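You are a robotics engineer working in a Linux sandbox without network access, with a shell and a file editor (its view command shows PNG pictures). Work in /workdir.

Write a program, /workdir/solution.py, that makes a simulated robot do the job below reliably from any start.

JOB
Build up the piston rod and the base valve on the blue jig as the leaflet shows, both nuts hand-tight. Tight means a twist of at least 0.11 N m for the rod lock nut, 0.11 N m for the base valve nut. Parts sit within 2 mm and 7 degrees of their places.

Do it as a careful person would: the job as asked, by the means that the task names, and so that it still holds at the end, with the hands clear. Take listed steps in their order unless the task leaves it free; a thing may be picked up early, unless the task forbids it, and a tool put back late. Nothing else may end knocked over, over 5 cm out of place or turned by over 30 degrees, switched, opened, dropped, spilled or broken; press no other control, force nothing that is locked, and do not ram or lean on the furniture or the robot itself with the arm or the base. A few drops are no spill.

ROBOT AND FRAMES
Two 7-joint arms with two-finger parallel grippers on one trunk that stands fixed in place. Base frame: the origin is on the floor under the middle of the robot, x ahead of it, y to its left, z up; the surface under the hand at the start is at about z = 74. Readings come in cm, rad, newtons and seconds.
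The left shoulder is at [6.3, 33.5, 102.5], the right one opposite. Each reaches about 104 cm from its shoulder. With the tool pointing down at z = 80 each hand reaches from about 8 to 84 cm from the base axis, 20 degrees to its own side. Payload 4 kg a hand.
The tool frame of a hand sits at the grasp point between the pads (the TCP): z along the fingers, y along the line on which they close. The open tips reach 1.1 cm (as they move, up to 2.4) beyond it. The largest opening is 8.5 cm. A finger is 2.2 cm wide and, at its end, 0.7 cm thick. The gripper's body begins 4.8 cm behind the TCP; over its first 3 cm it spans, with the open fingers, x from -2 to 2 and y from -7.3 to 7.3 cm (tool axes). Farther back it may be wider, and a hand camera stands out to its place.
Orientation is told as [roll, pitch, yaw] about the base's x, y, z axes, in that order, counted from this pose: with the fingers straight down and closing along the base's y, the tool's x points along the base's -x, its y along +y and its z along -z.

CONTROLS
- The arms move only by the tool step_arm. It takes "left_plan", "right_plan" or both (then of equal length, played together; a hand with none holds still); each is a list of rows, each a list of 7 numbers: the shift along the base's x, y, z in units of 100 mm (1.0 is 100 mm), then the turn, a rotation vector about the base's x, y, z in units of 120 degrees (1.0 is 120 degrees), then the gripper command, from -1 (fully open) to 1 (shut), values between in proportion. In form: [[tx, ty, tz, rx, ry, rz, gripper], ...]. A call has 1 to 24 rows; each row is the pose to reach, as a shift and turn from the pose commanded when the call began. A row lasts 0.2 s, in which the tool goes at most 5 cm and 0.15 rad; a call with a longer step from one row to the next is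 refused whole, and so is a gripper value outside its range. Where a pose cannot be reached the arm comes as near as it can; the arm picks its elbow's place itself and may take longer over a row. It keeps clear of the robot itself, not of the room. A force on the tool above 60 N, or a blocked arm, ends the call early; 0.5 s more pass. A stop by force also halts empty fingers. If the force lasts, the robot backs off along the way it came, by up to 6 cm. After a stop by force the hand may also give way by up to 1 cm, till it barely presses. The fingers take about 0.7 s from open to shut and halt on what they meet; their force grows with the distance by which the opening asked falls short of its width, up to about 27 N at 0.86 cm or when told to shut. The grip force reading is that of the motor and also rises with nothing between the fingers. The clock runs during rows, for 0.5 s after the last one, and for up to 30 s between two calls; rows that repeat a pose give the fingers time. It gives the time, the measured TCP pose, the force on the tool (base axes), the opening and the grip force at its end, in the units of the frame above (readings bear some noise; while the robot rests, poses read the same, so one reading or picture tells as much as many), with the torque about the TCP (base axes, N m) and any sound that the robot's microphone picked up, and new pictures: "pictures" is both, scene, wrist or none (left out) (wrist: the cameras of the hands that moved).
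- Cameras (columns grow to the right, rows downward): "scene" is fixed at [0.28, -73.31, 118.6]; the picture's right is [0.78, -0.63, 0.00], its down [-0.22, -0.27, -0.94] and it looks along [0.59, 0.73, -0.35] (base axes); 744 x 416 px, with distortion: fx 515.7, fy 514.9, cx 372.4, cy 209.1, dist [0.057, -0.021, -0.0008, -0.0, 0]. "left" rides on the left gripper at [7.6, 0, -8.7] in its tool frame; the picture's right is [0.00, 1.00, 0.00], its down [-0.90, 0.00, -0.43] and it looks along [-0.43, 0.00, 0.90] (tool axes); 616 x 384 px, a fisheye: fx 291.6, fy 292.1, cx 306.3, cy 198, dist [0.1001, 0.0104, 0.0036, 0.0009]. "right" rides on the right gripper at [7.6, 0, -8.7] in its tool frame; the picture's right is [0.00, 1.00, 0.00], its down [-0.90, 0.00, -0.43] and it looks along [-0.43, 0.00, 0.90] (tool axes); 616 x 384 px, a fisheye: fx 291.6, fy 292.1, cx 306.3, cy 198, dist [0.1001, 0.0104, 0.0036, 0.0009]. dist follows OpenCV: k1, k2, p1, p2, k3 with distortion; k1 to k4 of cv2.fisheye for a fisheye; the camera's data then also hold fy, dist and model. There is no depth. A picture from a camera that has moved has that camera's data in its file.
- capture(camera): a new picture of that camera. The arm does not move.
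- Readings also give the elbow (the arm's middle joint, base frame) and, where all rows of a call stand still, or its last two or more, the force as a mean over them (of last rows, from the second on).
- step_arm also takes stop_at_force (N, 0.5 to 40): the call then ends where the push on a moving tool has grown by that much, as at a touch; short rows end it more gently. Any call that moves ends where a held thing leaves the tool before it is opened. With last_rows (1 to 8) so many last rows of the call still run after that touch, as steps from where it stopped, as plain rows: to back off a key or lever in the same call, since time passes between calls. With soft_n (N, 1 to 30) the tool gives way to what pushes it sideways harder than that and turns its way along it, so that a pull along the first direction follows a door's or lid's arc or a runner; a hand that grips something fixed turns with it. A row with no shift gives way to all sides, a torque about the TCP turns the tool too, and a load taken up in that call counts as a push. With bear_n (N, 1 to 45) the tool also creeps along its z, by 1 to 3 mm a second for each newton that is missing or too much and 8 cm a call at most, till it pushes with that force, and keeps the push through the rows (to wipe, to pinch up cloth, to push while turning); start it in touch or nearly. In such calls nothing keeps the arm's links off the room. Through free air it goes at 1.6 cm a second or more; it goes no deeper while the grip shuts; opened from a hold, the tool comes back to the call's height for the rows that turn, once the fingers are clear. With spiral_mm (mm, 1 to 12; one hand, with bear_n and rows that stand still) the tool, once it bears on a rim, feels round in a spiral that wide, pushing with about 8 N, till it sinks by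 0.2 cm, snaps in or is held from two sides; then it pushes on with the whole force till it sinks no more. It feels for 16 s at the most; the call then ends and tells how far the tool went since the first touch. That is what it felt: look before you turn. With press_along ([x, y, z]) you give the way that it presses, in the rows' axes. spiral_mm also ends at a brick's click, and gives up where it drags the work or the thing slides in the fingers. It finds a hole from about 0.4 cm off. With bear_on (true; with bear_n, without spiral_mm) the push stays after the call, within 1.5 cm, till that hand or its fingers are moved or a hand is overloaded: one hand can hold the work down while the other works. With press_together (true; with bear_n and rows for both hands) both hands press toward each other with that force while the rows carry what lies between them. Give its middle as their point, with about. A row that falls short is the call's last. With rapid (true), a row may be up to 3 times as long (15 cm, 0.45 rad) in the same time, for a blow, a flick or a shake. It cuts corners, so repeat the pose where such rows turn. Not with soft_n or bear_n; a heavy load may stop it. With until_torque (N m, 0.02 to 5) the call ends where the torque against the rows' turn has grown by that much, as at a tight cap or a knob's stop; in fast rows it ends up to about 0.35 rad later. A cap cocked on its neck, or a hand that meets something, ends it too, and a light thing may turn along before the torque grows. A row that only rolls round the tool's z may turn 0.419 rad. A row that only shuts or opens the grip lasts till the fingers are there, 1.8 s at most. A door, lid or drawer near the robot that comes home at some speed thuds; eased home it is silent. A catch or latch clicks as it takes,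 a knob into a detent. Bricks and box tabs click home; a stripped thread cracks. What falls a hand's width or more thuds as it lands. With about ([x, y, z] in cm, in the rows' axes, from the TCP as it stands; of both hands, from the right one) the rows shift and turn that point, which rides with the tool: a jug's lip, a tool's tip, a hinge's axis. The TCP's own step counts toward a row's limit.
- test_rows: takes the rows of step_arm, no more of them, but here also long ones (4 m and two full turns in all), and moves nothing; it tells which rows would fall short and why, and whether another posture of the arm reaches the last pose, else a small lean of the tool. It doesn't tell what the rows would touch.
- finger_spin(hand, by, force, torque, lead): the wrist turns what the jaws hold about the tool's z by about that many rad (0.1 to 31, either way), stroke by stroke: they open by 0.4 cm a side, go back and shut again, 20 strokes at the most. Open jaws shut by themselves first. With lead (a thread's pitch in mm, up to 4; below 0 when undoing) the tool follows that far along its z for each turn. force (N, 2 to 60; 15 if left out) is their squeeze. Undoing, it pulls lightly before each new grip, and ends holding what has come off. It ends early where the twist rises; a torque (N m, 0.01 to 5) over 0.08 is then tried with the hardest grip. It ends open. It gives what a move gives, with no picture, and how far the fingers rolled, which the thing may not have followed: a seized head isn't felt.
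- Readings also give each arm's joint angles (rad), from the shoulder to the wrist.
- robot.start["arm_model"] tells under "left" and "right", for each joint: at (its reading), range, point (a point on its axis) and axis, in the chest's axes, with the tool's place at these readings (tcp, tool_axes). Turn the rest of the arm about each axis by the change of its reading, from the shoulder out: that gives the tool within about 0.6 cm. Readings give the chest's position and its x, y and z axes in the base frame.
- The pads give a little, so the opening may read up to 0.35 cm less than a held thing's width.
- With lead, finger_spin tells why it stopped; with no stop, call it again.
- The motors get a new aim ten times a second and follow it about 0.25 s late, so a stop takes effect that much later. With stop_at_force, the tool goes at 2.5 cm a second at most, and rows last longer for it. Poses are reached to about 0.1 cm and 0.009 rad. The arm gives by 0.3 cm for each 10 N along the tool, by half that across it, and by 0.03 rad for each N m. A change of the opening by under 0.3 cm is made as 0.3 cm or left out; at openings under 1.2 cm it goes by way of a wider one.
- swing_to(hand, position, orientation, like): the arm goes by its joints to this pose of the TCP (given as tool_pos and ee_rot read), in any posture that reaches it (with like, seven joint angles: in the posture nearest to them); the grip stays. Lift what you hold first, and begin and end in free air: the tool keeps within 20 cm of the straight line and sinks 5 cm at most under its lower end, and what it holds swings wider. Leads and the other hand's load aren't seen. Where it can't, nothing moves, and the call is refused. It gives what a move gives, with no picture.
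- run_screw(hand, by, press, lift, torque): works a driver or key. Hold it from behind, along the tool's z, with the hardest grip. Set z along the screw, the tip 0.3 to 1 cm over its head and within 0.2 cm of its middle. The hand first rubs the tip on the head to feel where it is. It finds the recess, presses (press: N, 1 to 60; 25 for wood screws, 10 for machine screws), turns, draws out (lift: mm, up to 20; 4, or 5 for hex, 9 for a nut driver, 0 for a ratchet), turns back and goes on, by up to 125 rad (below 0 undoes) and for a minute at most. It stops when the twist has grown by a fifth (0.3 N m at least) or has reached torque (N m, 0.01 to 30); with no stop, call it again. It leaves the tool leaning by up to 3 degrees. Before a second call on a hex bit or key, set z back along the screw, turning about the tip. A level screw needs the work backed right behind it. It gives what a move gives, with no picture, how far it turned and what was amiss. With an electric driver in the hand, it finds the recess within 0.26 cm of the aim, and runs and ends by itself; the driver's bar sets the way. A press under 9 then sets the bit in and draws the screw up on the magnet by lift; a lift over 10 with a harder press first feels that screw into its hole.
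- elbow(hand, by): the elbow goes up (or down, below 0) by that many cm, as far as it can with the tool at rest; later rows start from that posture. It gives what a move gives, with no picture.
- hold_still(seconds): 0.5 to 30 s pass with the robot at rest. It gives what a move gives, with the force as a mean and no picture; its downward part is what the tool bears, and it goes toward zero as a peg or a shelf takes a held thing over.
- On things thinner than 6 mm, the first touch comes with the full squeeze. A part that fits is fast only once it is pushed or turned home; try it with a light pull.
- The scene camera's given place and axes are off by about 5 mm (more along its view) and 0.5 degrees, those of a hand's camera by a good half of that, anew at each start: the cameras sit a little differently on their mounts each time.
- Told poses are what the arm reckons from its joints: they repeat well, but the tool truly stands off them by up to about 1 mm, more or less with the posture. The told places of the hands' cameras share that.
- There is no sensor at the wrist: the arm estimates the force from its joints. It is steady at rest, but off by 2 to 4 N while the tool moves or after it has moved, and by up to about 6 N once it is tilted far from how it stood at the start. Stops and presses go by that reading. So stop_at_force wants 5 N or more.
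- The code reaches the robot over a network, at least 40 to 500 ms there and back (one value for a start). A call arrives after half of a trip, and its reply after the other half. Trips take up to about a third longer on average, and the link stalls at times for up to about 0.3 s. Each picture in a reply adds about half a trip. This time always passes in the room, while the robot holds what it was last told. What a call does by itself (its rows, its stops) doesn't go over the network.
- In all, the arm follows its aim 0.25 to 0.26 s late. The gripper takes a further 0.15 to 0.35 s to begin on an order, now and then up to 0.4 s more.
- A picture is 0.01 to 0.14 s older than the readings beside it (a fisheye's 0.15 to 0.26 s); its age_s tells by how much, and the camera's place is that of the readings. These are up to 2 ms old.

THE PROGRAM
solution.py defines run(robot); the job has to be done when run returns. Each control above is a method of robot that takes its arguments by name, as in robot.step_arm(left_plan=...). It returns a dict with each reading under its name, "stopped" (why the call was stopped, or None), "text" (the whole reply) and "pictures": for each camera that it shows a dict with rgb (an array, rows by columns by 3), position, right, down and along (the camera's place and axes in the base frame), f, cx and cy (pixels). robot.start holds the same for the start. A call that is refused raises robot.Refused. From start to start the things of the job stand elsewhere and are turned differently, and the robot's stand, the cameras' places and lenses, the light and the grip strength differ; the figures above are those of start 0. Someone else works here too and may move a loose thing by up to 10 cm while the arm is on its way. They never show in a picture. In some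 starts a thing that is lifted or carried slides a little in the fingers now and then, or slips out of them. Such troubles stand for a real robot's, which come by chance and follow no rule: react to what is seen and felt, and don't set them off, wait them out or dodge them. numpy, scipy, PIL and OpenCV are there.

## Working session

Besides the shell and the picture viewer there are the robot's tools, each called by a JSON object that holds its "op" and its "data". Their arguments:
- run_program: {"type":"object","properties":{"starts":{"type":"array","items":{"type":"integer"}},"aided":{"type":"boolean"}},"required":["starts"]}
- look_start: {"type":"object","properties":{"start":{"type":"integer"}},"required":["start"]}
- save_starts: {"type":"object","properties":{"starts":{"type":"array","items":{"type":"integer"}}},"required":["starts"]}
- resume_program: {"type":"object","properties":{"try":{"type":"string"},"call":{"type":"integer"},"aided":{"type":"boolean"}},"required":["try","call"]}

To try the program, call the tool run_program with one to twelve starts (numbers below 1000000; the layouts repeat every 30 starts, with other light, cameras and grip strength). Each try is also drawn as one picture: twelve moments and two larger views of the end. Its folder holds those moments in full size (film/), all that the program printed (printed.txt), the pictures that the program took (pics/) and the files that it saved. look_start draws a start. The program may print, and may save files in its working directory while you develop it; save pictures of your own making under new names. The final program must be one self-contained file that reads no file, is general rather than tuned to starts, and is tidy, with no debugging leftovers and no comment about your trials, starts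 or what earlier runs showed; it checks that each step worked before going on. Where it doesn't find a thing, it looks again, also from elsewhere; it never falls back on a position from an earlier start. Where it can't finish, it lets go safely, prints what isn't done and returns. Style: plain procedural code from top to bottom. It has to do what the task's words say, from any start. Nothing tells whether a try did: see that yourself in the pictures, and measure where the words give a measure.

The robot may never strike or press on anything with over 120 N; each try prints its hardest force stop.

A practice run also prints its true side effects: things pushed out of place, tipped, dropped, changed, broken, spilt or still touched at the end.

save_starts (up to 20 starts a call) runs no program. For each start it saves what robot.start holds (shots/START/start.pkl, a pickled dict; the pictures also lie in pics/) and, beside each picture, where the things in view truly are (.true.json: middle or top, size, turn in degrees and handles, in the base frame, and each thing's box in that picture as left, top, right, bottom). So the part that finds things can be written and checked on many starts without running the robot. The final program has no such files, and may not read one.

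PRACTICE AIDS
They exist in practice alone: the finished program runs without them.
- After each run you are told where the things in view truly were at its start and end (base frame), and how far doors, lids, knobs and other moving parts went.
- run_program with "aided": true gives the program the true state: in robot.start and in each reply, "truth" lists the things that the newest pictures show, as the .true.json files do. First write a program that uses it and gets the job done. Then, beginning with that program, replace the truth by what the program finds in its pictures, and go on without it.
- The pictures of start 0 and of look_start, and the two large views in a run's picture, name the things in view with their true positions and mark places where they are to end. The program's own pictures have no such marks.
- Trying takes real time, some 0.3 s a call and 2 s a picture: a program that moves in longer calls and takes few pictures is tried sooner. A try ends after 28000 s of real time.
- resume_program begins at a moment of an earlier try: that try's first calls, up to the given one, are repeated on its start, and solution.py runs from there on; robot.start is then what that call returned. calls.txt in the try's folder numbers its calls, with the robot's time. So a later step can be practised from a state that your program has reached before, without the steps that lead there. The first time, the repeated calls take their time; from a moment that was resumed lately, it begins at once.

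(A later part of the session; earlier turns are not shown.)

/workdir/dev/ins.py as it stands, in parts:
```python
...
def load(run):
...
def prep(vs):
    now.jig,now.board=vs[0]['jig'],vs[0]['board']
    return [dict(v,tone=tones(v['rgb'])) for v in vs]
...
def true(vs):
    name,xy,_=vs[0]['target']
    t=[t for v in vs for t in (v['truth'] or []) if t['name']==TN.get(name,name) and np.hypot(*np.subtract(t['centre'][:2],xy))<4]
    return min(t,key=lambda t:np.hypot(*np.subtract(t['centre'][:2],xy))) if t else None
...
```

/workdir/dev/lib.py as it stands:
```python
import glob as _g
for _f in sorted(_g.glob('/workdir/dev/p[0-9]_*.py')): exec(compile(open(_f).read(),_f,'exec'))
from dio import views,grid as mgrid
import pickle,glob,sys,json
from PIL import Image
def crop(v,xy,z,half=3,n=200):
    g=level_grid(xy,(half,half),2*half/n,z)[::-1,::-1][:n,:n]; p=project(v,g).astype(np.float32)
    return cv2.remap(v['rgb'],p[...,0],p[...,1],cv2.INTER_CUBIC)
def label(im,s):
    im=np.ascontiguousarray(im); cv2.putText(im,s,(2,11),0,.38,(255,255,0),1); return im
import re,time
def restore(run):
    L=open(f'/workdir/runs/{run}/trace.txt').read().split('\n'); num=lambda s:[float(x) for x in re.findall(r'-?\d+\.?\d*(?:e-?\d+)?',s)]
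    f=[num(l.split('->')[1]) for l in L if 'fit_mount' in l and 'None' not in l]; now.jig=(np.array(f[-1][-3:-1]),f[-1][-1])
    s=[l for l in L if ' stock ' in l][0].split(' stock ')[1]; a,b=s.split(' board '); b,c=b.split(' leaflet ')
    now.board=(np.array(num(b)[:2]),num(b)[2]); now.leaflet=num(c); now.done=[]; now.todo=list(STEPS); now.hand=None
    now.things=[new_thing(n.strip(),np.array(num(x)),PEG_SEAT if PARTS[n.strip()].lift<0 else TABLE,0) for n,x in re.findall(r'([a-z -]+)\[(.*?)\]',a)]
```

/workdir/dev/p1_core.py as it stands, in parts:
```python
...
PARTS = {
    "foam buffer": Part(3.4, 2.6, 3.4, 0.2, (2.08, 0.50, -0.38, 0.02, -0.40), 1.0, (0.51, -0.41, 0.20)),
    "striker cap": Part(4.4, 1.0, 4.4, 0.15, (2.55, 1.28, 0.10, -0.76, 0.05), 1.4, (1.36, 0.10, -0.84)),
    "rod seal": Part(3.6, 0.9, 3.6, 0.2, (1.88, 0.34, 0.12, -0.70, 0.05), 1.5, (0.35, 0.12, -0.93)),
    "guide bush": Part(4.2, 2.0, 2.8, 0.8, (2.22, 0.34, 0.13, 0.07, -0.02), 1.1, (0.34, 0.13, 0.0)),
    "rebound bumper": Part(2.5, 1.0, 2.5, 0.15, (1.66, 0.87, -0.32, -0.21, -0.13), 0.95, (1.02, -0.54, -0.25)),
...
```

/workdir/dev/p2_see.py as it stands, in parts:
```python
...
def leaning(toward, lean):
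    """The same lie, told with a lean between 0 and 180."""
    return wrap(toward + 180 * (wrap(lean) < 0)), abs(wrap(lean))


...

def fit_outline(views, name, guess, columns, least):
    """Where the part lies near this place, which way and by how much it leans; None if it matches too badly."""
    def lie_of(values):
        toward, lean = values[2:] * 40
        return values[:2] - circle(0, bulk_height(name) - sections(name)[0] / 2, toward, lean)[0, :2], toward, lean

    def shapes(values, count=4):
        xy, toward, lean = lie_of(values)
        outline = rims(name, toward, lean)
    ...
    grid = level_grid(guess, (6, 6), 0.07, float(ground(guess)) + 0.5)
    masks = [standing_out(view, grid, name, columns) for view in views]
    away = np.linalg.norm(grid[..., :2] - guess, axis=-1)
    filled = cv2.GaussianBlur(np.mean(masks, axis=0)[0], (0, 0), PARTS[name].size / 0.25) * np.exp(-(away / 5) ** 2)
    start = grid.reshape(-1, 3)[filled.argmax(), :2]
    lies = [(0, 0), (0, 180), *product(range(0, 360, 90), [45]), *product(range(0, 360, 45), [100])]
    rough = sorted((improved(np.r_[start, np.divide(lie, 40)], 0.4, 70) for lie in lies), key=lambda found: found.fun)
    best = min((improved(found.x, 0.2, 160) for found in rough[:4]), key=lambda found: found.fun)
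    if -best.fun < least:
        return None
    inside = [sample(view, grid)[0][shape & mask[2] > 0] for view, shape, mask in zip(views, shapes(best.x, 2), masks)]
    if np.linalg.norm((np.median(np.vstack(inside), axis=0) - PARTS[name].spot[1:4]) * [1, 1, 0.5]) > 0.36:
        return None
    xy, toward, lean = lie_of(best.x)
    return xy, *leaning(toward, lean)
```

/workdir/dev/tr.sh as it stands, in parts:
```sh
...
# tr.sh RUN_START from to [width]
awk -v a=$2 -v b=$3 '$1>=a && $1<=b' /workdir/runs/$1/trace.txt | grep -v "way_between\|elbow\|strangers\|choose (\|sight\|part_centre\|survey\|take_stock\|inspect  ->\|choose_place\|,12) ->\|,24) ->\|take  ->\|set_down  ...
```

{"op": "run_program", "data": {"starts": [462,463,464,465,466,467], "aided": true}}

```text
start 462: the program ran to its end; ended at 1413 s after 594 calls; force stops 0; side effects: none; picture: runs/047_start462/film.png
truly, at the start (base frame, cm): foam buffer middle [48.4, 11.4, 75.3], turned -83.0 degrees; striker cap middle [40.3, 36.4, 74.5], turned -41.0 degrees; rod seal middle [86.5, 26.0, 74.4], turned 112.0 degrees; guide bush middle [59.4, 17.3, 75.0], turned 170.0 degrees; rebound bumper middle [88.9, 18.6, 74.5], turned 33.0 degrees; top-out spring middle [53.8, 3.6, 75.3], turned 147.0 degrees; spring collar middle [67.2, 26.0, 74.4], turned 19.0 degrees; stop plate middle [63.4, -23.3, 76.1], turned -111.0 degrees; small valve disc middle [67.4, -12.9, 76.0], turned -111.0 degrees; large valve disc middle [72.7, -14.9, 76.0], turned -111.0 degrees; banded piston middle [50.0, -5.9, 74.7], turned 140.0 degrees; large valve disc middle [70.6, -20.1, 76.0], turned -111.0 degrees; small valve disc middle [65.4, -18.1, 76.0], turned -111.0 degrees; spacer sleeve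 middle [46.9, 3.3, 74.5], turned 3.0 degrees; valve body middle [70.9, -4.3, 74.5], turned -62.0 degrees; large valve disc middle [68.6, -25.3, 76.0], turned -111.0 degrees
truly, at the end (base frame, cm): foam buffer middle [66.0, -48.0, 75.3], turned 177.0 degrees; striker cap middle [40.3, 36.4, 74.5], turned -41.0 degrees; rod seal middle [46.0, 16.0, 74.4], turned -145.0 degrees; guide bush middle [59.4, 17.3, 75.0], turned 170.0 degrees; rebound bumper middle [88.9, 18.6, 74.5], turned 33.0 degrees; top-out spring middle [53.8, 3.6, 75.3], turned 147.0 degrees; spring collar middle [67.2, 26.0, 74.4], turned 19.0 degrees; stop plate middle [61.9, -36.0, 74.2], turned 162.0 degrees; small valve disc middle [67.4, -12.9, 76.0], turned -111.0 degrees; large valve disc middle [50.1, -35.9, 74.1], turned -105.0 degrees; banded piston middle [50.0, -5.9, 74.7], turned 140.0 degrees; large valve disc middle [70.6, -20.1, 76.0], turned -111.0 degrees; small valve disc middle [65.4, -18.1, 76.0], turned -111.0 degrees; spacer sleeve middle [46.9, 3.3, 74.5], turned 3.0 degrees; valve body middle [70.9, -4.3, 74.5], turned -62.0 degrees; large valve disc middle [68.6, -25.3, 76.0], turned -111.0 degrees
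stop plate jig pull 1.6 went 1.5 gap 0.1 lean 0: G ok
large disc board pull 1.6 went 1.5 gap 0.1 lean 0: G ok
foam buffer board pull 1.7 went 0.2 gap 1.6 lean 89: G ok
valve bolt board pull 2.4 went 1.2 gap -1.7 lean 83: gG ok
rod seal jig pull 3.5 went 2.0 gap 1.5 lean 0: G ok
rod lock nut jig pull 0.4 went 0.3 gap 0.1 lean 95: GG ok

start 463: the program ran to its end; ended at 1168 s after 501 calls; force stops 0; side effects: none; picture: runs/047_start463/film.png
truly, at the start (base frame, cm): foam buffer middle [46.5, 26.3, 75.3], turned 47.0 degrees; striker cap middle [67.1, 43.1, 74.5], turned -142.0 degrees; rod seal middle [83.1, 17.0, 74.4], turned 69.0 degrees; guide bush middle [49.0, 12.9, 75.0], turned 176.0 degrees; rebound bumper middle [83.6, 28.8, 74.5], turned -52.0 degrees; top-out spring middle [70.8, 27.8, 75.3], turned 122.0 degrees; spring collar middle [45.9, 32.2, 74.4], turned 137.0 degrees; stop plate middle [63.0, -31.5, 76.1], turned -97.0 degrees; small valve disc middle [64.4, -20.4, 76.0], turned -97.0 degrees; large valve disc middle [70.0, -21.1, 76.0], turned -97.0 degrees; banded piston middle [53.3, -1.2, 74.7], turned -103.0 degrees; large valve disc middle [69.2, -26.7, 76.0], turned -97.0 degrees; small valve disc middle [63.7, -25.9, 76.0], turned -97.0 degrees; spacer sleeve middle [70.5, -0.7, 74.5], turned -62.0 degrees; valve body middle [50.4, -9.5, 74.5], turned 136.0 degrees; large valve disc middle [68.5, -32.2, 76.0], turned -97.0 degrees
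truly, at the end (base frame, cm): foam buffer middle [46.5, 26.3, 75.3], turned 47.0 degrees; striker cap middle [58.2, 24.0, 74.5], turned -59.0 degrees; rod seal middle [83.1, 17.0, 74.4], turned 69.0 degrees; guide bush middle [49.0, 12.9, 75.0], turned 176.0 degrees; rebound bumper middle [83.6, 28.8, 74.5], turned -52.0 degrees; top-out spring middle [70.8, 27.8, 75.3], turned 122.0 degrees; spring collar middle [45.9, 32.2, 74.4], turned 137.0 degrees; stop plate middle [49.9, -36.1, 74.2], turned -62.0 degrees; small valve disc middle [64.4, -20.4, 76.0], turned -97.0 degrees; large valve disc middle [70.0, -21.1, 76.0], turned -97.0 degrees; banded piston middle [53.3, -1.2, 74.7], turned -103.0 degrees; large valve disc middle [69.2, -26.7, 76.0], turned -97.0 degrees; small valve disc middle [63.7, -25.9, 76.0], turned -97.0 degrees; spacer sleeve middle [70.5, -0.7, 74.5], turned -62.0 degrees; valve body middle [42.1, -8.1, 74.5], turned 64.0 degrees; large valve disc middle [66.0, -44.0, 74.1], turned -173.0 degrees
cone spring NOT TAKEN
base valve nut leaf pull 2.2 went 2.2 gap 0.0 lean 33: DDsG ok
stop plate board pull 2.3 went 2.3 gap 0.0 lean 0: G ok
striker cap jig pull 2.3 went 2.3 gap 0.1 lean 0: G ok
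large disc leaf pull 2.2 went 2.0 gap 0.2 lean 0: G ok
valve body jig pull 1.6 went 1.4 gap 0.1 lean 0: G ok

start 464: the program ran to its end; ended at 1271 s after 577 calls; force stops 0; side effects: none; picture: runs/047_start464/film.png
truly, at the start (base frame, cm): foam buffer middle [83.3, 0.7, 75.3], turned -161.0 degrees; striker cap middle [36.8, 15.8, 74.5], turned -127.0 degrees; rod seal middle [51.4, -4.0, 74.4], turned 121.0 degrees; guide bush middle [58.2, 11.3, 75.0], turned 13.0 degrees; rebound bumper middle [71.3, 14.9, 74.5], turned 30.0 degrees; top-out spring middle [56.2, -13.9, 75.3], turned 103.0 degrees; spring collar middle [55.7, 5.3, 74.4], turned -39.0 degrees; stop plate middle [66.6, -39.4, 76.1], turned -91.0 degrees; small valve disc middle [66.9, -28.2, 76.0], turned -91.0 degrees; large valve disc middle [72.5, -28.3, 76.0], turned -91.0 degrees; banded piston middle [51.0, -18.8, 74.7], turned -137.0 degrees; large valve disc middle [72.3, -33.9, 76.0], turned -91.0 degrees; small valve disc middle [66.7, -33.8, 76.0], turned -91.0 degrees; spacer sleeve middle [49.4, -13.3, 74.5], turned -135.0 degrees; valve body middle [52.2, -31.6, 74.5], turned 4.0 degrees; large valve disc middle [72.2, -39.5, 76.0], turned -91.0 degrees
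truly, at the end (base frame, cm): foam buffer middle [61.8, -51.5, 75.3], turned 154.0 degrees; striker cap middle [58.0, 16.2, 74.5], turned 138.0 degrees; rod seal middle [51.4, -3.8, 74.4], turned 118.0 degrees; guide bush middle [42.0, 3.9, 75.0], turned -35.0 degrees; rebound bumper middle [42.0, -12.0, 74.5], turned -78.0 degrees; top-out spring middle [56.2, -13.9, 75.3], turned 103.0 degrees; spring collar middle [55.7, 5.3, 74.4], turned -39.0 degrees; stop plate middle [66.6, -39.4, 76.1], turned -91.0 degrees; small valve disc middle [66.8, -28.2, 76.0], turned -91.0 degrees; large valve disc middle [72.4, -28.3, 76.0], turned -91.0 degrees; banded piston middle [51.0, -18.8, 74.7], turned -137.0 degrees; large valve disc middle [72.3, -33.9, 76.0], turned -91.0 degrees; small valve disc middle [66.7, -33.8, 76.0], turned -91.0 degrees; spacer sleeve middle [38.0, 16.0, 74.5], turned -45.0 degrees; valve body middle [52.2, -31.6, 74.5], turned 4.0 degrees; large valve disc middle [72.2, -39.5, 76.0], turned -91.0 degrees
valve bolt jig pull 1.8 went -0.0 gap 1.8 lean 0: G ok
guide bush jig pull 4.5 went 4.2 G ok
foam buffer jig pull 1.7 went 0.7 gap 1.0 lean 87: G ok
striker cap jig pull 1.4 went 1.3 gap 0.1 lean 0: gDG ok
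spacer sleeve jig pull 1.7 went 1.7 gap 0.0 lean 0: G ok
rebound bumper board pull 2.2 went 2.2 gap -0.0 lean 0: G ok

start 465: the program ran to its end; ended at 3087 s after 1488 calls; force stops 0; side effects: none; picture: runs/047_start465/film.png
truly, at the start (base frame, cm): foam buffer middle [51.3, 12.7, 75.3], turned -31.0 degrees; striker cap middle [77.9, 15.1, 74.5], turned 0.0 degrees; rod seal middle [61.1, 16.4, 74.4], turned -126.0 degrees; guide bush middle [77.0, -18.1, 75.0], turned 178.0 degrees; rebound bumper middle [44.6, -11.4, 74.5], turned -38.0 degrees; top-out spring middle [56.9, -11.8, 75.3], turned -83.0 degrees; spring collar middle [83.1, 25.3, 74.4], turned 103.0 degrees; stop plate middle [68.2, -38.9, 76.1], turned -108.0 degrees; small valve disc middle [71.6, -28.2, 76.0], turned -108.0 degrees; large valve disc middle [76.9, -29.9, 76.0], turned -108.0 degrees; banded piston middle [64.9, 2.1, 74.7], turned -87.0 degrees; large valve disc middle [75.2, -35.2, 76.0], turned -108.0 degrees; small valve disc middle [69.9, -33.5, 76.0], turned -108.0 degrees; spacer sleeve middle [59.6, -36.3, 74.5], turned -27.0 degrees; valve body middle [52.4, -21.0, 74.5], turned -90.0 degrees; large valve disc middle [73.5, -40.5, 76.0], turned -108.0 degrees
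truly, at the end (base frame, cm): foam buffer middle [46.0, 16.1, 75.3], turned 100.0 degrees; striker cap middle [77.9, 15.1, 74.5], turned 0.0 degrees; rod seal middle [50.0, -32.0, 74.4], turned 177.0 degrees; guide bush middle [54.0, -52.0, 75.0], turned 177.0 degrees; rebound bumper middle [44.6, -11.4, 74.5], turned -38.0 degrees; top-out spring middle [56.9, -11.8, 75.3], turned -83.0 degrees; spring collar middle [83.1, 25.3, 74.4], turned 103.0 degrees; stop plate middle [68.2, -38.9, 76.1], turned -108.0 degrees; small valve disc middle [71.6, -28.2, 76.0], turned -108.0 degrees; large valve disc middle [76.9, -29.9, 76.0], turned -108.0 degrees; banded piston middle [67.0, 1.6, 75.5], turned -158.0 degrees; large valve disc middle [75.2, -35.2, 76.0], turned -108.0 degrees; small valve disc middle [69.9, -33.5, 76.0], turned -108.0 degrees; spacer sleeve middle [59.6, -36.3, 74.5], turned -27.0 degrees; valve body middle [52.4, -21.0, 74.5], turned -90.0 degrees; large valve disc middle [73.5, -40.5, 76.0], turned -108.0 degrees
guide bush leaf sG ok
banded piston jig sssssssss FAIL
valve bolt jig pull 1.9 went 0.4 gap -1.2 lean 78: gDgsgggGG ok
foam buffer jig sGG ok
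base valve nut leaf pull 2.1 went 0.0 sssssssss FAIL
rod seal jig pull 2.2 went 1.2 gap 1.0 lean 0: G ok

start 466: the program ran to its end; ended at 963 s after 434 calls; force stops 0; side effects: none; picture: runs/047_start466/film.png
truly, at the start (base frame, cm): foam buffer middle [73.5, 4.1, 75.3], turned 135.0 degrees; striker cap middle [77.8, 26.6, 74.5], turned 165.0 degrees; rod seal middle [52.2, -12.5, 74.4], turned -22.0 degrees; guide bush middle [61.6, 14.2, 75.0], turned -121.0 degrees; rebound bumper middle [77.5, -16.5, 74.5], turned 45.0 degrees; top-out spring middle [43.6, 3.2, 75.3], turned -5.0 degrees; spring collar middle [45.8, -11.5, 74.4], turned 4.0 degrees; stop plate middle [67.3, -41.9, 76.1], turned -90.0 degrees; small valve disc middle [67.3, -30.8, 76.0], turned -90.0 degrees; large valve disc middle [72.9, -30.7, 76.0], turned -90.0 degrees; banded piston middle [72.8, -10.1, 74.7], turned 88.0 degrees; large valve disc middle [72.9, -36.3, 76.0], turned -90.0 degrees; small valve disc middle [67.3, -36.4, 76.0], turned -90.0 degrees; spacer sleeve middle [78.9, -22.8, 74.5], turned 158.0 degrees; valve body middle [44.3, -41.7, 74.5], turned 115.0 degrees; large valve disc middle [72.9, -41.9, 76.0], turned -90.0 degrees
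truly, at the end (base frame, cm): foam buffer middle [73.5, 4.1, 75.3], turned 135.0 degrees; striker cap middle [77.8, 26.6, 74.5], turned 165.0 degrees; rod seal middle [34.0, 0.0, 74.4], turned 29.0 degrees; guide bush middle [49.8, -43.6, 75.0], turned -138.0 degrees; rebound bumper middle [77.5, -16.5, 74.5], turned 45.0 degrees; top-out spring middle [43.6, 3.2, 75.3], turned -5.0 degrees; spring collar middle [45.8, -11.5, 74.4], turned 4.0 degrees; stop plate middle [54.1, -32.0, 74.2], turned -157.0 degrees; small valve disc middle [67.2, -30.8, 76.0], turned -89.0 degrees; large valve disc middle [58.7, -51.2, 74.1], turned -133.0 degrees; banded piston middle [72.8, -10.1, 74.7], turned 88.0 degrees; large valve disc middle [72.9, -36.3, 76.0], turned -89.0 degrees; small valve disc middle [67.3, -36.4, 76.0], turned -89.0 degrees; spacer sleeve middle [78.9, -22.8, 74.5], turned 158.0 degrees; valve body middle [37.9, -20.0, 74.5], turned 55.0 degrees; large valve disc middle [72.9, -41.9, 76.0], turned -89.0 degrees
stop plate board pull 1.9 went 1.9 gap 0.0 lean 0: G ok
large disc board pull 1.9 went 1.5 gap 0.4 lean 0: gG ok
rod seal jig pull 1.6 went 1.0 gap 0.7 lean 0: G ok
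valve body jig G ok
guide bush leaf pull 1.4 went 1.4 gap -0.0 lean 0: G ok
cone spring NOT TAKEN

start 467: the program ran to its end; ended at 1710 s after 768 calls; force stops 0; side effects: none; picture: runs/047_start467/film.png
truly, at the start (base frame, cm): foam buffer middle [58.1, 20.1, 75.3], turned 65.0 degrees; striker cap middle [55.2, 33.6, 74.5], turned -74.0 degrees; rod seal middle [48.3, 23.1, 74.4], turned -119.0 degrees; guide bush middle [67.8, 16.1, 75.0], turned 12.0 degrees; rebound bumper middle [42.6, 21.2, 74.5], turned -61.0 degrees; top-out spring middle [74.9, 5.9, 75.3], turned 171.0 degrees; spring collar middle [69.0, 32.0, 74.4], turned 71.0 degrees; stop plate middle [67.0, -24.0, 76.1], turned -62.0 degrees; small valve disc middle [61.8, -14.1, 76.0], turned -62.0 degrees; large valve disc middle [66.7, -11.4, 76.0], turned -62.0 degrees; banded piston middle [46.4, 15.6, 74.7], turned 34.0 degrees; large valve disc middle [69.4, -16.4, 76.0], turned -62.0 degrees; small valve disc middle [64.4, -19.0, 76.0], turned -62.0 degrees; spacer sleeve middle [46.2, -24.1, 74.5], turned -33.0 degrees; valve body middle [42.1, -2.1, 74.5], turned -125.0 degrees; large valve disc middle [72.0, -21.3, 76.0], turned -62.0 degrees
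truly, at the end (base frame, cm): foam buffer middle [58.1, 20.1, 75.3], turned 65.0 degrees; striker cap middle [55.2, 33.6, 74.5], turned -74.0 degrees; rod seal middle [48.3, 23.1, 74.4], turned -119.0 degrees; guide bush middle [38.0, 8.0, 75.0], turned 7.0 degrees; rebound bumper middle [42.6, 21.2, 74.5], turned -61.0 degrees; top-out spring middle [46.0, -12.0, 75.3], turned 174.0 degrees; spring collar middle [69.0, 32.0, 74.4], turned 71.0 degrees; stop plate middle [67.0, -24.0, 76.1], turned -62.0 degrees; small valve disc middle [61.8, -14.1, 76.0], turned -62.0 degrees; large valve disc middle [54.1, -28.0, 74.1], turned -47.0 degrees; banded piston middle [53.1, -0.7, 75.6], turned 98.0 degrees; large valve disc middle [69.4, -16.4, 76.0], turned -62.0 degrees; small valve disc middle [64.4, -19.0, 76.0], turned -62.0 degrees; spacer sleeve middle [41.9, -28.3, 74.5], turned -30.0 degrees; valve body middle [42.1, -2.1, 74.5], turned -125.0 degrees; large valve disc middle [72.0, -21.3, 76.0], turned -62.0 degrees
top-out spring board pull 2.4 went 1.7 gap 0.7 lean 0: G ok
guide bush jig G ok
cone spring NOT TAKEN
banded piston jig sssssssss FAIL
rod lock nut jig pull 1.8 went 1.7 gap 0.1 lean 0: G ok
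large disc leaf pull 1.7 went 1.6 gap 0.1 lean 0: G ok
```

```bash
cd /workdir
show(){ awk -v p="$2" '$0~p{f=1} f{print} f&&/RESULT/{exit}' runs/$1/trace.txt | grep -v "way_between\|elbow\|strangers\|choose (\|sight\|part_centre\|survey\|take_stock\|inspect  ->\|choose_place\|,12) ->\|,24) ->\|take  ->\|set_down  ->\|holds\|>grasp" | sed -E "s/\(view[,view]*\)//; s/  */ /g; s/,\(\(\[.*\)\),0\./ 0./; /stock /{s/stock .*($3\[[^]]*\][A-Za-z]*).*/stock \1/; s/stock .* board.*/stock -/}" | cut -c1-190 | head -${4:-22}; echo; }
show 047_start465 "DROP banded piston" "banded piston"; show 047_start467 "DROP banded piston" "banded piston"; show 047_start465 "DROP base valve nut" "base valve nut"
for s in 463 466 467; do grep -h "cone spring" runs/047_start$s/trace.txt | grep -v " stock " | sed 's/  */ /g' | cut -c1-170 | head -4; done
```

```text
 163 336.4 DROP banded piston jig [ 65.67 2.12 78.42 113.85 -32. ]
 163 336.4 >inspect (<banded piston [65.73 1.98] foot 74.0 lean None to 0>)
 181 368.5 fit_outline (,banded piston,[65.73 1.98] 0.54) -> None
 181 368.5 truth banded piston [66.8, 1.5, 75.6] yaw -158.0 tilt 90
 181 368.5 RECOVER banded piston jig
 208 425.4 stock banded piston[66.79 1.13]None
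 208 425.4 >inspect (<banded piston [66.79 1.13] foot 74.0 lean None to 0>)
 227 462.6 fit_outline (,banded piston,[66.79 1.13] 0.42) -> None
 227 462.6 truth banded piston [66.8, 1.5, 75.6] yaw -158.0 tilt 90
 254 513.2 stock -
 282 571.6 stock banded piston[ 75.12 -34.3 ]None
 282 571.6 >inspect (<banded piston [ 75.12 -34.3 ] foot 74.8 lean None to 0>)
 297 599.1 fit_outline (,banded piston,[ 75.12 -34.3 ] 0.42) -> None
 297 599.1 truth large valve disc [75.2, -35.2, 76.0] yaw -108.0 tilt 0
 325 652.8 stock -
 353 711.5 stock banded piston[59.71 52.28]None
 353 711.5 >inspect (<banded piston [59.71 52.28] foot 74.0 lean None to 0>)
 372 752.4 fit_outline (,banded piston,[59.71 52.28] 0.54) -> None
 372 752.4 truth 
 399 805.3 stock -
 427 862.9 stock banded piston[ 76.7 -28.9]None
 427 862.9 >inspect (<banded piston [ 76.7 -28.9] foot 74.8 lean None to 0>)

 225 508.8 DROP banded piston jig [ 52.11 -0.74 78.42 -172.12 -32. ]
 225 508.8 >inspect (<banded piston [52.27 -0.72] foot 74.0 lean None to 0>)
 243 546.4 fit_outline (,banded piston,[52.27 -0.72] 0.54) -> None
 243 546.4 truth banded piston [53.1, -0.7, 75.6] yaw 98.0 tilt 90
 243 546.4 RECOVER banded piston jig
 271 607.2 stock banded piston[55.25 -0.98]None
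 271 607.2 >inspect (<banded piston [55.25 -0.98] foot 74.0 lean None to 0>)
 289 640.5 fit_outline (,banded piston,[55.25 -0.98] 0.54) -> None
 289 640.5 truth banded piston [53.1, -0.7, 75.6] yaw 98.0 tilt 90
 317 698.2 stock banded piston[53.13 -0.82]None
 317 698.2 >inspect (<banded piston [53.13 -0.82] foot 74.0 lean None to 0>)
 335 732.5 fit_outline (,banded piston,[53.13 -0.82] 0.42) -> None
 335 732.5 truth banded piston [53.1, -0.7, 75.6] yaw 98.0 tilt 90
 363 793.2 stock banded piston[97.4 27.83]None
 363 793.2 >inspect (<banded piston [97.4 27.83] foot 74.0 lean None to 0>)
 376 825.1 fit_outline (,banded piston,[97.4 27.83] 0.54) -> None
 376 825.1 truth 
 403 878.6 stock banded piston[55.25 -1.27]None
 403 878.6 >inspect (<banded piston [55.25 -1.27] foot 74.0 lean None to 0>)
 421 912.1 fit_outline (,banded piston,[55.25 -1.27] 0.42) -> None
 421 912.1 truth banded piston [53.1, -0.7, 75.6] yaw 98.0 tilt 90
 449 972.5 stock banded piston[59.77 0.94]None

 967 2059.6 DROP base valve nut leaf [ 78.73 -22.02 77.05 -1.09 38. ]
 967 2059.6 >inspect (<base valve nut [ 79.37 -22.04] foot 74.0 lean None to 0>)
 985 2090.9 fit_outline (,base valve nut,[ 79.37 -22.04] 0.54) -> ([ 79.45 -21.99],107.69,4.50)
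 985 2090.9 truth 
 985 2090.9 >drag_clear (<base valve nut [ 79.45 -21.99] foot 74.0 lean 0 to 108>)
 985 2090.9 choose_drag (<base valve nut [ 79.45 -21.99] foot 74.0 lean 0 to 108>) -> (right,([ 78.85 -22.16 106. 15. 38. ],[ 78.85 -22.16 81.43 15. 38. ],[ 78.85 -22.16 77.43 15. 38. ],[ 75
 989 2105.7 lower! right want [ 78.85 -22.16 76.93 15. 38. ] at [ 78.88 -22.12 77.55 14.88 38.39] F [0.1, -0.3, 0.4] w 0.0 g 17.3 stopped in row 21 (right hand): the force on the tool change
 990 2108.2 bear True from [ 79.12 -22.12 77.55 14.89 38.35] want [ 81. -22.16 77.55 15. 38. ] at [ 81.02 -22.05 77.52 15.04 38.33] F [-1.9, -1.2, 6.3] None
 991 2111.8 move! right want [ 78.85 -22.16 106. 15. 38. ] at [ 78.82 -22.19 105.27 15.16 37.7 ] F [-0.3, -1.1, -0.1] w 0.0 
 991 2111.8 drag_clear -> None
 991 2111.8 >inspect (<base valve nut [ 79.45 -21.99] foot 74.0 lean None to 108>)
1009 2144.3 fit_outline (,base valve nut,[ 79.45 -21.99] 0.54) -> None
1009 2144.3 truth 
1009 2144.3 RECOVER base valve nut leaf pull 2.1 went 0.0
1037 2193.8 stock base valve nut[ 81.64 -21.97]None
1037 2193.8 >inspect (<base valve nut [ 81.64 -21.97] foot 74.0 lean None to 0>)
1055 2230.3 fit_outline (,base valve nut,[ 81.64 -21.97] 0.54) -> None
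1055 2230.3 truth 
1083 2283.4 stock base valve nut[67.02 1.31]None
1083 2283.4 >inspect (<base valve nut [67.02 1.31] foot 74.0 lean None to 0>)
1101 2315.0 fit_outline (,base valve nut,[67.02 1.31] 0.54) -> None
1101 2315.0 truth banded piston [67.0, 1.6, 75.5] yaw -158.0 tilt 90

 52 107.8 choose ((<cone spring [ 40.63 -29.28] foot 74.0 lean 0 to 0>),(0,7)) -> <cone spring [ 40.63 -29.28] right t0 10/180 post None>
 52 107.8 >take (<cone spring [ 40.63 -29.28] right t0 10/180 post None>)
 57 122.7 part_centre (view,cone spring,[ 40.63 -29.28],74.00,0.84) -> [ 40.76 -29.18]
 57 122.7 face_share (view,cone spring,[ 40.61 -29.21],74.00) -> 0.50
 430 945.2 choose ((<cone spring [ 55.22 -20.63] foot 74.0 lean 0 to 0>),(0,7)) -> <cone spring [ 55.22 -20.63] right t0 10/180 post None>
 430 945.2 >take (<cone spring [ 55.22 -20.63] right t0 10/180 post None>)
 433 960.2 part_centre (view,cone spring,[ 55.22 -20.63],74.00,0.84) -> [ 55.45 -20.59]
 433 960.2 face_share (view,cone spring,[ 55.22 -20.63],74.00) -> 0.50
 193 440.0 choose ((<cone spring [65.78 0.15] foot 74.0 lean 0 to 0>),(0,7)) -> <cone spring [65.78 0.15] left t0 0/180 post None>
 193 440.0 >take (<cone spring [65.78 0.15] left t0 0/180 post None>)
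 196 449.8 part_centre (view,cone spring,[65.78 0.15],74.00,0.84) -> [65.71 0.01]
 196 449.8 face_share (view,cone spring,[65.78 0.01],74.00) -> 0.94
```

```bash
cd /workdir/dev; cat ins.py; cat sv.py; cat dio.py; cat mo.py
```

```text
from lib import *
import os
def load(run):
    f=f'/tmp/ins_{run}.pkl'
    if os.path.exists(f): return pickle.load(open(f,'rb'))
    out=[]
    for d in sorted(glob.glob(f'/workdir/runs/{run}_*')):
        G={}; L=open(d+'/trace.txt').read().split('\n')
        for v in views(d):
            if v['tag']=='inspect': v.pop('tone'); G.setdefault(v['target'][2],[]).append(v)
        for k,vs in G.items():
            l=next(x for x in L if 'fit_outline' in x and int(x.split()[0])>k)
            vs[0]['cols']=[(np.array(a.split(),float),float(b),float(c)) for a,b,c in re.findall(r'\(\[([-\d. ]+)\],([\d.]+),([\d.]+)\)',l.split('->')[0])]
            n=[float(x) for x in re.findall(r'-?\d+\.?\d*',l.split('->')[1])]; vs[0]['fit']=(np.array(n[:2]),n[2],n[3]) if n else None
            out.append((d[-3:],k,vs))
    pickle.dump(out,open(f,'wb')); return out
def prep(vs):
    now.jig,now.board=vs[0]['jig'],vs[0]['board']
    return [dict(v,tone=tones(v['rgb'])) for v in vs]
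TN={'small disc':'small valve disc','large disc':'large valve disc'}
def true(vs):
    name,xy,_=vs[0]['target']
    t=[t for v in vs for t in (v['truth'] or []) if t['name']==TN.get(name,name) and np.hypot(*np.subtract(t['centre'][:2],xy))<4]
    return min(t,key=lambda t:np.hypot(*np.subtract(t['centre'][:2],xy))) if t else None
def zoom(v,p,n=110,half=2.9,outline=None):
    c=project(v,p); s=n/(2*half/np.linalg.norm(p-v['place'])*v['f']*1.1)
    M=np.array([[s,0,n/2-s*c[0]],[0,s,n/2-s*c[1]]]); im=cv2.warpAffine(v['rgb'],M,(n,n),flags=cv2.INTER_CUBIC)
    if outline is not None:
        for k,r in enumerate(outline):
            for q in project(v,r)[::2]*s+M[:,2]:
                if 0<=q[0]<n-1 and 0<=q[1]<n-1: im[int(q[1]+.5),int(q[0]+.5)]=(255,0,255) if k<3 else (255,255,0)
    return im
def tile(st,k,vs,fit,n=110,extra=0):
    name,guess,_=vs[0]['target']; xy,to,lean=fit or (guess,0,0); o=rims(name,to,lean); p=resting(o,xy)
    im=np.zeros((n,n*4+4,3),np.uint8)
    for i,v in enumerate(vs[:4]): im[:,i*n:(i+1)*n]=zoom(v,p,n,max(PARTS[name][:2])*.55+.9+extra+2*(not fit),o+p if fit else None)
    t=true(vs); return label(im,f"{st}@{k} {name} "+(f"lean {lean:.0f}" if fit else 'none')+f" n{len(vs)}"+(f" T{t['tilt']} d{np.hypot(*np.subtract(t['centre'][:2],xy[:2])):.1f}" if t else ''))
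if __name__=='__main__':
    D=load(sys.argv[1]); ims=[]
    for a in sys.argv[2:]:
        s,lo,hi=a.split(':')
        for st,k,vs in D:
            if st==s and int(lo)<=k<=int(hi): prep(vs[:1]); ims.append(tile(st,k,vs,vs[0]['fit'],extra=.5))
    print(len(D),len(ims)); mgrid(ims,3,'/tmp/a.png')
# sv.py RUN_startN:call:name ... : the first survey that ends after this call, with its spots and their costs for the name
from lib import *
def surveys(run):
    V=views(run); S=[v for v in V if v['tag']=='survey']; return V,[S[i:i+12] for i in range(0,len(S),12)]
def setup(run,call):
    V,S=surveys(run); restore(run); now.mounts=V[-1]['mount']; now.not_there=[]; now.bare_pegs=[]; now.things=[]; now.first_map=None; now.leaflet=None
    take_stock(S[0]); s=next(s for s in S if s[-1]['call']>call); i=STEPS.index(s[0]['step']); now.done=STEPS[:i]; now.todo=STEPS[i:]
    return [mounted(v,now.mounts) for v in s]
def rgb(t): return np.clip(np.exp(np.dstack([t[...,2]+t[...,0]-.4,t[...,2],t[...,2]+t[...,1]-.1]))*130,0,255).astype(np.uint8)
if __name__=='__main__':
  ims=[]
  for a in sys.argv[1:]:
    run,call,name=a.split(':'); vs=setup(run,int(call)); tone,seen,grid=bench_map(vs); bench=bare_bench(tone,seen); im=np.ascontiguousarray(rgb(tone)[::-1,::-1])
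    px=lambda xy:(int((70-xy[1])/CELL),int((104-xy[0])/CELL)); o=[]
    sp=small_things(tone,seen,bench,grid)
    for xy,l in sp: cv2.circle(im,px(xy),17,(255,255,0),1)
    for xy,t in new_patches(tone,seen,bench,grid):
        if all(np.linalg.norm(xy-x)>l[0]+.5 for x,l in sp): cv2.circle(im,px(xy),14,(255,0,255),1); o.append(f'{xy.round()}{unlikeness(name,xy,float(ground(xy)),np.r_[np.nan,t,np.nan]):.1f}')
    print(a,' '.join(o)); ims.append(cv2.resize(label(im,a),None,fx=.68,fy=.68,interpolation=cv2.INTER_AREA))
  mgrid(ims,2,'/tmp/a.png')
import pickle,glob,numpy as np,cv2
from PIL import Image
from p1_core import tones
np.set_printoptions(precision=2,suppress=True,linewidth=220)
def views(run):
    run=run if '/' in run else '/workdir/runs/'+run
    L=pickle.load(open(run+'/views.pkl','rb')); P={}
    for f in glob.glob(run+'/pics/*.png'):
        if 'scene' in f: continue
        a=np.array(Image.open(f).convert('RGB')); P[int(a.astype(np.int64).sum())]=(a,f)
    out=[]
    for v in L:
        if v['sum'] in P: v['rgb'],v['file']=P[v['sum']]; v['tone']=tones(v['rgb']); out.append(v)
    return out
def grid(ims,cols,out):
    h=max(i.shape[0] for i in ims); w=max(i.shape[1] for i in ims)
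    W=np.zeros((h*((len(ims)+cols-1)//cols),w*cols,3),np.uint8)
    for k,i in enumerate(ims):
        if i.ndim==2: i=np.dstack([i]*3)
        W[k//cols*h:k//cols*h+i.shape[0],k%cols*w:k%cols*w+i.shape[1]]=np.clip(i,0,255)
    Image.fromarray(W).save(out)
import sys,glob,json,numpy as np
from PIL import Image, ImageDraw
d='/workdir/runs/'+sys.argv[1]; N=[int(a) for a in sys.argv[2:]]
W,H=330,300; C=4
M=Image.new('RGB',(W*C,H*((len(N)+C-1)//C)))
for k,n in enumerate(N):
    p=[p for p in glob.glob(f'{d}/pics/{n:03d}_*.png') if 'scene' not in p][0]; j=json.load(open(p[:-3]+'json'))
    im=Image.open(p).convert('RGB').crop((166,40,446,295)).resize((W,H),Image.LANCZOS)
    ImageDraw.Draw(im).text((4,4),f'{n} {np.round(j["position"],1)}',fill='yellow'); M.paste(im,(k%C*W,k//C*H))
M.save('/tmp/mo.png')
```

```bash
cd /workdir/dev; python ins.py 047 465:163:163 465:208:208 467:225:225 467:317:317 465:991:991 465:1037:1037 463:100:200; cat > /tmp/fo.py <<'E'
import sys; sys.path.insert(0,'/workdir/dev')
from ins import *
src=open('/workdir/dev/p2_see.py').read(); f=src[src.index('def fit_outline'):]
f=f.replace('''    if -best.fun < least:
        return None
''','').replace('''    if np.linalg.norm((np.median(np.vstack(inside)''','''    return -best.fun, np.median(np.vstack(inside),axis=0), [np.median(i,axis=0) for i in inside if len(i)], (lie_of(best.x)[0],*leaning(*lie_of(best.x)[1:])),np.vstack(inside)
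    if np.linalg.norm((np.median(np.vstack(inside)''').replace('def fit_outline','def fo')
import lib; exec(f,lib.__dict__)
if __name__=='__main__':
  D=load('047')
  for st,k,vs in D:
    if (st,k) in [('465',163),('465',208),('467',225),('467',317),('465',991),('465',1037)]:
        name,g,_=vs[0]['target']; m,c,cs,lie,_=lib.fo(prep(vs),name,g,vs[0]['cols'],0); print(st,k,name,len(vs),'match %.2f'%m,'colour',c,'want',PARTS[name].spot[1:4],'d %.2f'%np.linalg.norm((c-PARTS[name].spot[1:4])*[1,1,.5]),lie[0],np.round(lie[1:]))
E
python /tmp/fo.py; awk '$1>=196 && $1<=215' /workdir/runs/047_start467/trace.txt | sed 's/  */ /g' | cut -c1-160 | head -12
```

```text
109 9
465 163 banded piston 5 match 0.77 colour [ 0.47 -0.08 -0.75] want (0.81, -0.26, -0.59) d 0.39 [66.83  1.52] [-68.  91.]
465 208 banded piston 5 match 0.75 colour [ 0.49 -0.12 -0.77] want (0.81, -0.26, -0.59) d 0.36 [66.88  1.61] [112.  90.]
465 991 base valve nut 5 match 0.50 colour [ 0.31  0.09 -0.03] want (0.32, 0.08, -0.07) d 0.03 [ 81.68 -21.97] [-176.  150.]
465 1037 base valve nut 5 match 0.50 colour [ 0.31  0.09 -0.07] want (0.32, 0.08, -0.07) d 0.02 [ 81.74 -21.94] [-6. 27.]
467 225 banded piston 5 match 0.75 colour [ 0.48 -0.07 -0.65] want (0.81, -0.26, -0.59) d 0.38 [53.15 -0.72] [ 8. 92.]
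467 317 banded piston 5 match 0.76 colour [ 0.48 -0.07 -0.65] want (0.81, -0.26, -0.59) d 0.38 [53.16 -0.75] [-171.   90.]
 196 449.8 part_centre (view,cone spring,[65.78 0.15],74.00,0.84) -> [65.71 0.01]
 196 449.8 face_share (view,cone spring,[65.78 0.01],74.00) -> 0.94
 196 449.8 >grasp (<cone spring [65.78 0.01] left t0 0/180 post None>,[66.33 0.01 81.94 0. 0. ],[66.33 0.01 76.61 0. 0. ])
 198 454.8 >wedge (left,[66.33 0.01 76.61 0. 0. ])
 199 455.9 lower left want [66.33 0.01 76.96 0. 0. ] at [66.33 0.03 76.96 -0.02 -0.11] F [-1.2, 0.1, -0.1] w 1.89 g 0.1 
 200 456.9 lower left want [66.33 0.01 76.91 0. 0. ] at [66.34 0.03 76.91 -0.02 -0.11] F [-0.7, 0.9, 1.0] w 1.89 g 0.5 
 201 457.8 lower left want [66.33 0.01 76.86 0. 0. ] at [66.35 0.02 76.88 -0.02 -0.11] F [-0.7, 0.8, 0.4] w 1.89 g 0.0 
 202 458.7 lower left want [66.33 0.01 76.81 0. 0. ] at [66.35 0.04 76.82 -0.02 -0.11] F [-1.0, 0.6, 0.7] w 1.89 g 0.1 
 203 459.6 lower left want [66.33 0.01 76.76 0. 0. ] at [66.34 0.04 76.81 -0.02 -0.11] F [-1.0, 0.6, 0.5] w 1.92 g 0.1 
 204 460.5 lower left want [66.33 0.01 76.71 0. 0. ] at [66.45 -0.05 76.76 -0.02 -0.11] F [-0.9, 0.4, -0.8] w 1.92 g 0.7 
 205 461.4 lower left want [66.33 0.01 76.66 0. 0. ] at [66.23 -0.06 76.72 -0.02 0.4 ] F [0.1, -0.7, -0.4] w 1.96 g 1.9 
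 205 461.4 wedge -> None
```

View /tmp/a.png

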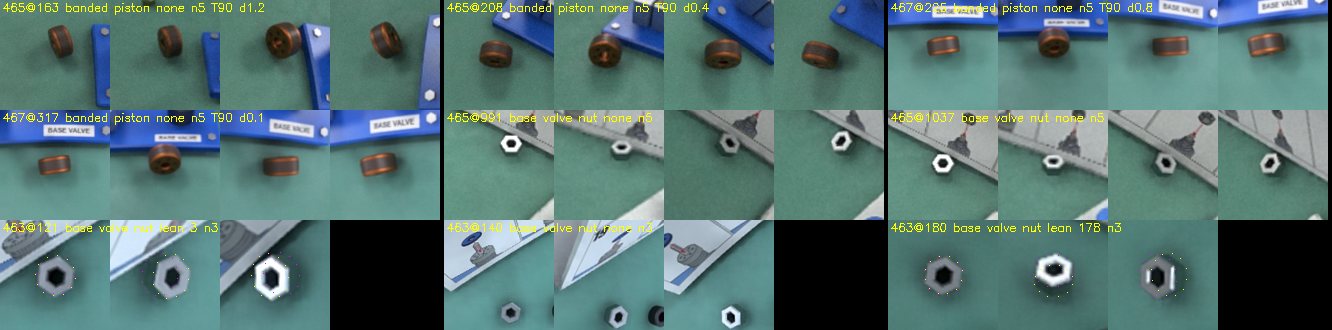

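```bash
cd /workdir; awk '/RECOVER base valve nut/{f=1} f{print} f&&/RESULT/{exit}' runs/047_start465/trace.txt | grep ">inspect\|fit_outline" | sed -E 's/\(view[,view]*\)//; s/  */ /g; s/,\(\(\[.*\)\),0\./ 0./' | grep fit_outline | cut -c1-120; awk '$1>=205 && $1<=212' runs/047_start467/trace.txt | sed 's/  */ /g' | cut -c1-140 | tail -5; ls runs/035_start284/pics 2>/dev/null | wc -l;  ls runs/036_start296/pics | wc -l; ls /tmp/ins_*; df -h /tmp | tail -1
cd dev; cat > /tmp/fo2.py <<'E'
import sys; sys.path.insert(0,'/tmp')
from fo import *
run=sys.argv[1]; out=[]
for st,k,vs in load(run):
    name,g,_=vs[0]['target']
    try: m,c,cs,lie,ins=lib.fo(prep(vs),name,g,vs[0]['cols'],0)
    except Exception as e: continue
    t=true(vs); d=np.linalg.norm((ins-PARTS[name].spot[1:4])*[1,1,.5],axis=1)
    near=[x['name'] for v in vs for x in (v['truth'] or []) if np.hypot(*np.subtract(x['centre'][:2],lie[0]))<1.5]
    out.append((run,st,k,name,m,np.linalg.norm((c-PARTS[name].spot[1:4])*[1,1,.5]),np.percentile(d,25) if len(d) else 9,lie[2],t and t['tilt'],near[:1],lie[0]))
pickle.dump(out,open(f'/tmp/col_{run}.pkl','wb'))
E
(python /tmp/fo2.py 047; ) > /tmp/l1 2>&1 & (timeout 560 python /tmp/fo2.py 036) > /tmp/l2 2>&1; wait; tail -2 /tmp/l1 /tmp/l2; ls /tmp/col_*
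```

```text
1055 2230.3 fit_outline (,base valve nut,[ 81.64 -21.97] 0.54) -> None
1101 2315.0 fit_outline (,base valve nut,[67.02 1.31] 0.54) -> None
1144 2397.8 fit_outline (,base valve nut,[ 74.97 -34.36] 0.42) -> None
1190 2483.5 fit_outline (,base valve nut,[67. 1.25] 0.42) -> None
1237 2575.1 fit_outline (,base valve nut,[83.43 52.42] 0.54) -> None
1307 2714.5 fit_outline (,base valve nut,[ 76.85 -28.91] 0.42) -> ([ 82.61 -27.37],-177.85,107.01)
1325 2746.2 fit_outline (,base valve nut,[ 82.61 -27.37] 0.54) -> None
1396 2880.3 fit_outline (,base valve nut,[ 78.3 -28.57] 0.42) -> ([ 83.04 -31.63],-0.63,91.67)
1414 2909.1 fit_outline (,base valve nut,[ 83.04 -31.63] 0.54) -> None
 208 465.8 holds (<cone spring [65.78 0.01] left t0 0/180 post None>) -> False
 208 465.8 grasp -> False
 209 468.0 take -> False
 209 468.0 choose ((<banded piston [46.36 15.54] foot 74.0 lean 0 to 0>),(38,30,46,22,54)) -> <banded piston [46.36 15.54] right t38 50/180 
 209 468.0 >take (<banded piston [46.36 15.54] right t38 50/180 post None>)
690
744
/tmp/ins_033.pkl
/tmp/ins_035.pkl
/tmp/ins_036.pkl
/tmp/ins_047.pkl
/dev/vda        252G   12G   70G  15% /
/tmp/col_036.pkl
/tmp/col_047.pkltail: option used in invalid context -- 2
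```

```bash
cd /workdir/dev; (timeout 560 python /tmp/fo2.py 035) > /tmp/l1 2>&1 & (timeout 560 python /tmp/fo2.py 033) > /tmp/l2 2>&1; wait; cat > /tmp/c.py <<'E'
import pickle,glob,numpy as np
O=[o for f in sorted(glob.glob('/tmp/col_*.pkl')) for o in pickle.load(open(f,'rb'))]
TN={'small disc':'small valve disc','large disc':'large valve disc'}
print(len(O))
by={}
for o in O:
    if o[9] and o[9][0]==TN.get(o[3],o[3]) and o[4]>.54: by.setdefault((o[3],o[8] and 45<o[8]<135 and 'side' or 'flat'),[]).append(o[5])
print('; '.join(f'{k[0]} {k[1]} n{len(v)} max {max(v):.2f}' for k,v in sorted(by.items())))
print('match>.42 and colour .26-.6:')
for o in O:
    if o[4]>.42 and .26<o[5]<.6: print(o[0],o[1],o[2],o[3],'m %.2f c %.2f q %.2f lean %.0f'%o[4:8],o[9])
E
python /tmp/c.py | head -70
```

```text
418
banded piston flat n6 max 0.05; banded piston side n6 max 0.39; foam buffer flat n14 max 0.08; foam buffer side n11 max 0.07; guide bush flat n34 max 0.10; guide bush side n1 max 0.11; large disc flat n15 max 0.16; large disc side n1 max 0.08; rebound bumper flat n10 max 0.14; rebound bumper side n2 max 0.11; rod seal flat n37 max 0.14; rod seal side n4 max 0.20; small disc flat n13 max 0.19; spacer sleeve flat n6 max 0.08; spacer sleeve side n4 max 0.05; spring collar flat n3 max 0.06; stop plate flat n11 max 0.07; striker cap flat n27 max 0.84; top-out spring flat n3 max 0.03; valve body flat n6 max 0.05; valve bolt flat n1 max 0.08
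match>.42 and colour .26-.6:
035 284 453 stop plate m 0.58 c 0.45 q 0.21 lean 144 ['small valve disc']
035 284 1243 valve bolt m 0.50 c 0.32 q 0.36 lean 99 []
035 284 1261 valve bolt m 0.49 c 0.48 q 0.36 lean 99 []
035 284 1280 valve bolt m 0.47 c 0.46 q 0.38 lean 97 []
035 284 1300 valve bolt m 0.49 c 0.39 q 0.38 lean 99 []
035 284 1320 valve bolt m 0.49 c 0.44 q 0.38 lean 99 []
035 286 601 stop plate m 0.60 c 0.48 q 0.20 lean 34 ['small valve disc']
035 286 652 stop plate m 0.62 c 0.44 q 0.19 lean 57 ['small valve disc']
035 286 703 stop plate m 0.60 c 0.50 q 0.23 lean 106 ['small valve disc']
035 287 361 stop plate m 0.61 c 0.48 q 0.20 lean 41 []
035 287 1133 cone spring m 0.51 c 0.43 q 0.47 lean 107 []
035 287 1321 cone spring m 0.45 c 0.43 q 0.44 lean 106 []
035 287 1359 cone spring m 0.45 c 0.50 q 0.47 lean 85 []
035 289 769 valve bolt m 0.73 c 0.31 q 0.16 lean 2 []
035 289 786 valve bolt m 0.72 c 0.30 q 0.16 lean 3 []
035 289 804 valve bolt m 0.72 c 0.29 q 0.16 lean 3 []
035 289 822 valve bolt m 0.72 c 0.31 q 0.16 lean 4 []
035 289 840 valve bolt m 0.73 c 0.30 q 0.16 lean 3 []
035 289 862 valve bolt m 0.74 c 0.31 q 0.17 lean 2 []
035 289 880 valve bolt m 0.73 c 0.31 q 0.15 lean 1 []
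035 289 898 valve bolt m 0.72 c 0.30 q 0.16 lean 3 []
035 289 916 valve bolt m 0.72 c 0.29 q 0.16 lean 3 []
035 289 934 valve bolt m 0.71 c 0.30 q 0.16 lean 2 []
035 289 952 valve bolt m 0.72 c 0.29 q 0.17 lean 3 []
035 289 970 valve bolt m 0.73 c 0.30 q 0.16 lean 3 []
035 289 988 valve bolt m 0.71 c 0.30 q 0.16 lean 2 []
035 290 679 stop plate m 0.60 c 0.47 q 0.19 lean 139 ['small valve disc']
035 290 730 stop plate m 0.59 c 0.48 q 0.20 lean 40 ['small valve disc']
035 290 857 stop plate m 0.62 c 0.47 q 0.19 lean 62 ['small valve disc']
035 292 356 stop plate m 0.55 c 0.34 q 0.19 lean 39 ['small valve disc']
035 295 688 rod lock nut m 0.65 c 0.27 q 0.28 lean 91 []
035 295 732 rod lock nut m 0.67 c 0.28 q 0.28 lean 96 []
035 295 751 rod lock nut m 0.65 c 0.26 q 0.28 lean 82 []
035 295 836 rod lock nut m 0.73 c 0.26 q 0.28 lean 94 []
036 296 1171 valve bolt m 0.55 c 0.29 q 0.32 lean 101 []
036 296 1189 valve bolt m 0.50 c 0.34 q 0.33 lean 99 []
036 301 614 spring collar m 0.59 c 0.33 q 0.18 lean 121 ['small valve disc']
036 301 682 spring collar m 0.61 c 0.51 q 0.29 lean 75 ['small valve disc']
036 304 503 stop plate m 0.49 c 0.32 q 0.16 lean 51 ['small valve disc']
036 304 797 stop plate m 0.51 c 0.30 q 0.16 lean 128 ['small valve disc']
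036 317 818 small disc m 0.57 c 0.47 q 0.46 lean 125 []
036 329 742 spacer sleeve m 0.63 c 0.40 q 0.37 lean 89 []
047 465 163 banded piston m 0.77 c 0.39 q 0.32 lean 91 ['banded piston']
047 465 208 banded piston m 0.75 c 0.36 q 0.32 lean 90 ['banded piston']
047 465 282 banded piston m 0.56 c 0.40 q 0.40 lean 92 ['small valve disc']
047 465 1083 base valve nut m 0.51 c 0.53 q 0.47 lean 124 ['banded piston']
047 465 1129 base valve nut m 0.76 c 0.49 q 0.21 lean 44 ['small valve disc']
047 465 1172 base valve nut m 0.52 c 0.52 q 0.46 lean 65 ['banded piston']
047 465 1292 base valve nut m 0.76 c 0.54 q 0.24 lean 136 ['small valve disc']
047 467 225 banded piston m 0.75 c 0.38 q 0.28 lean 92 ['banded piston']
047 467 271 banded piston m 0.77 c 0.38 q 0.28 lean 91 ['banded piston']
047 467 317 banded piston m 0.76 c 0.38 q 0.28 lean 90 ['banded piston']
047 467 403 banded piston m 0.77 c 0.38 q 0.29 lean 89 ['banded piston']
```

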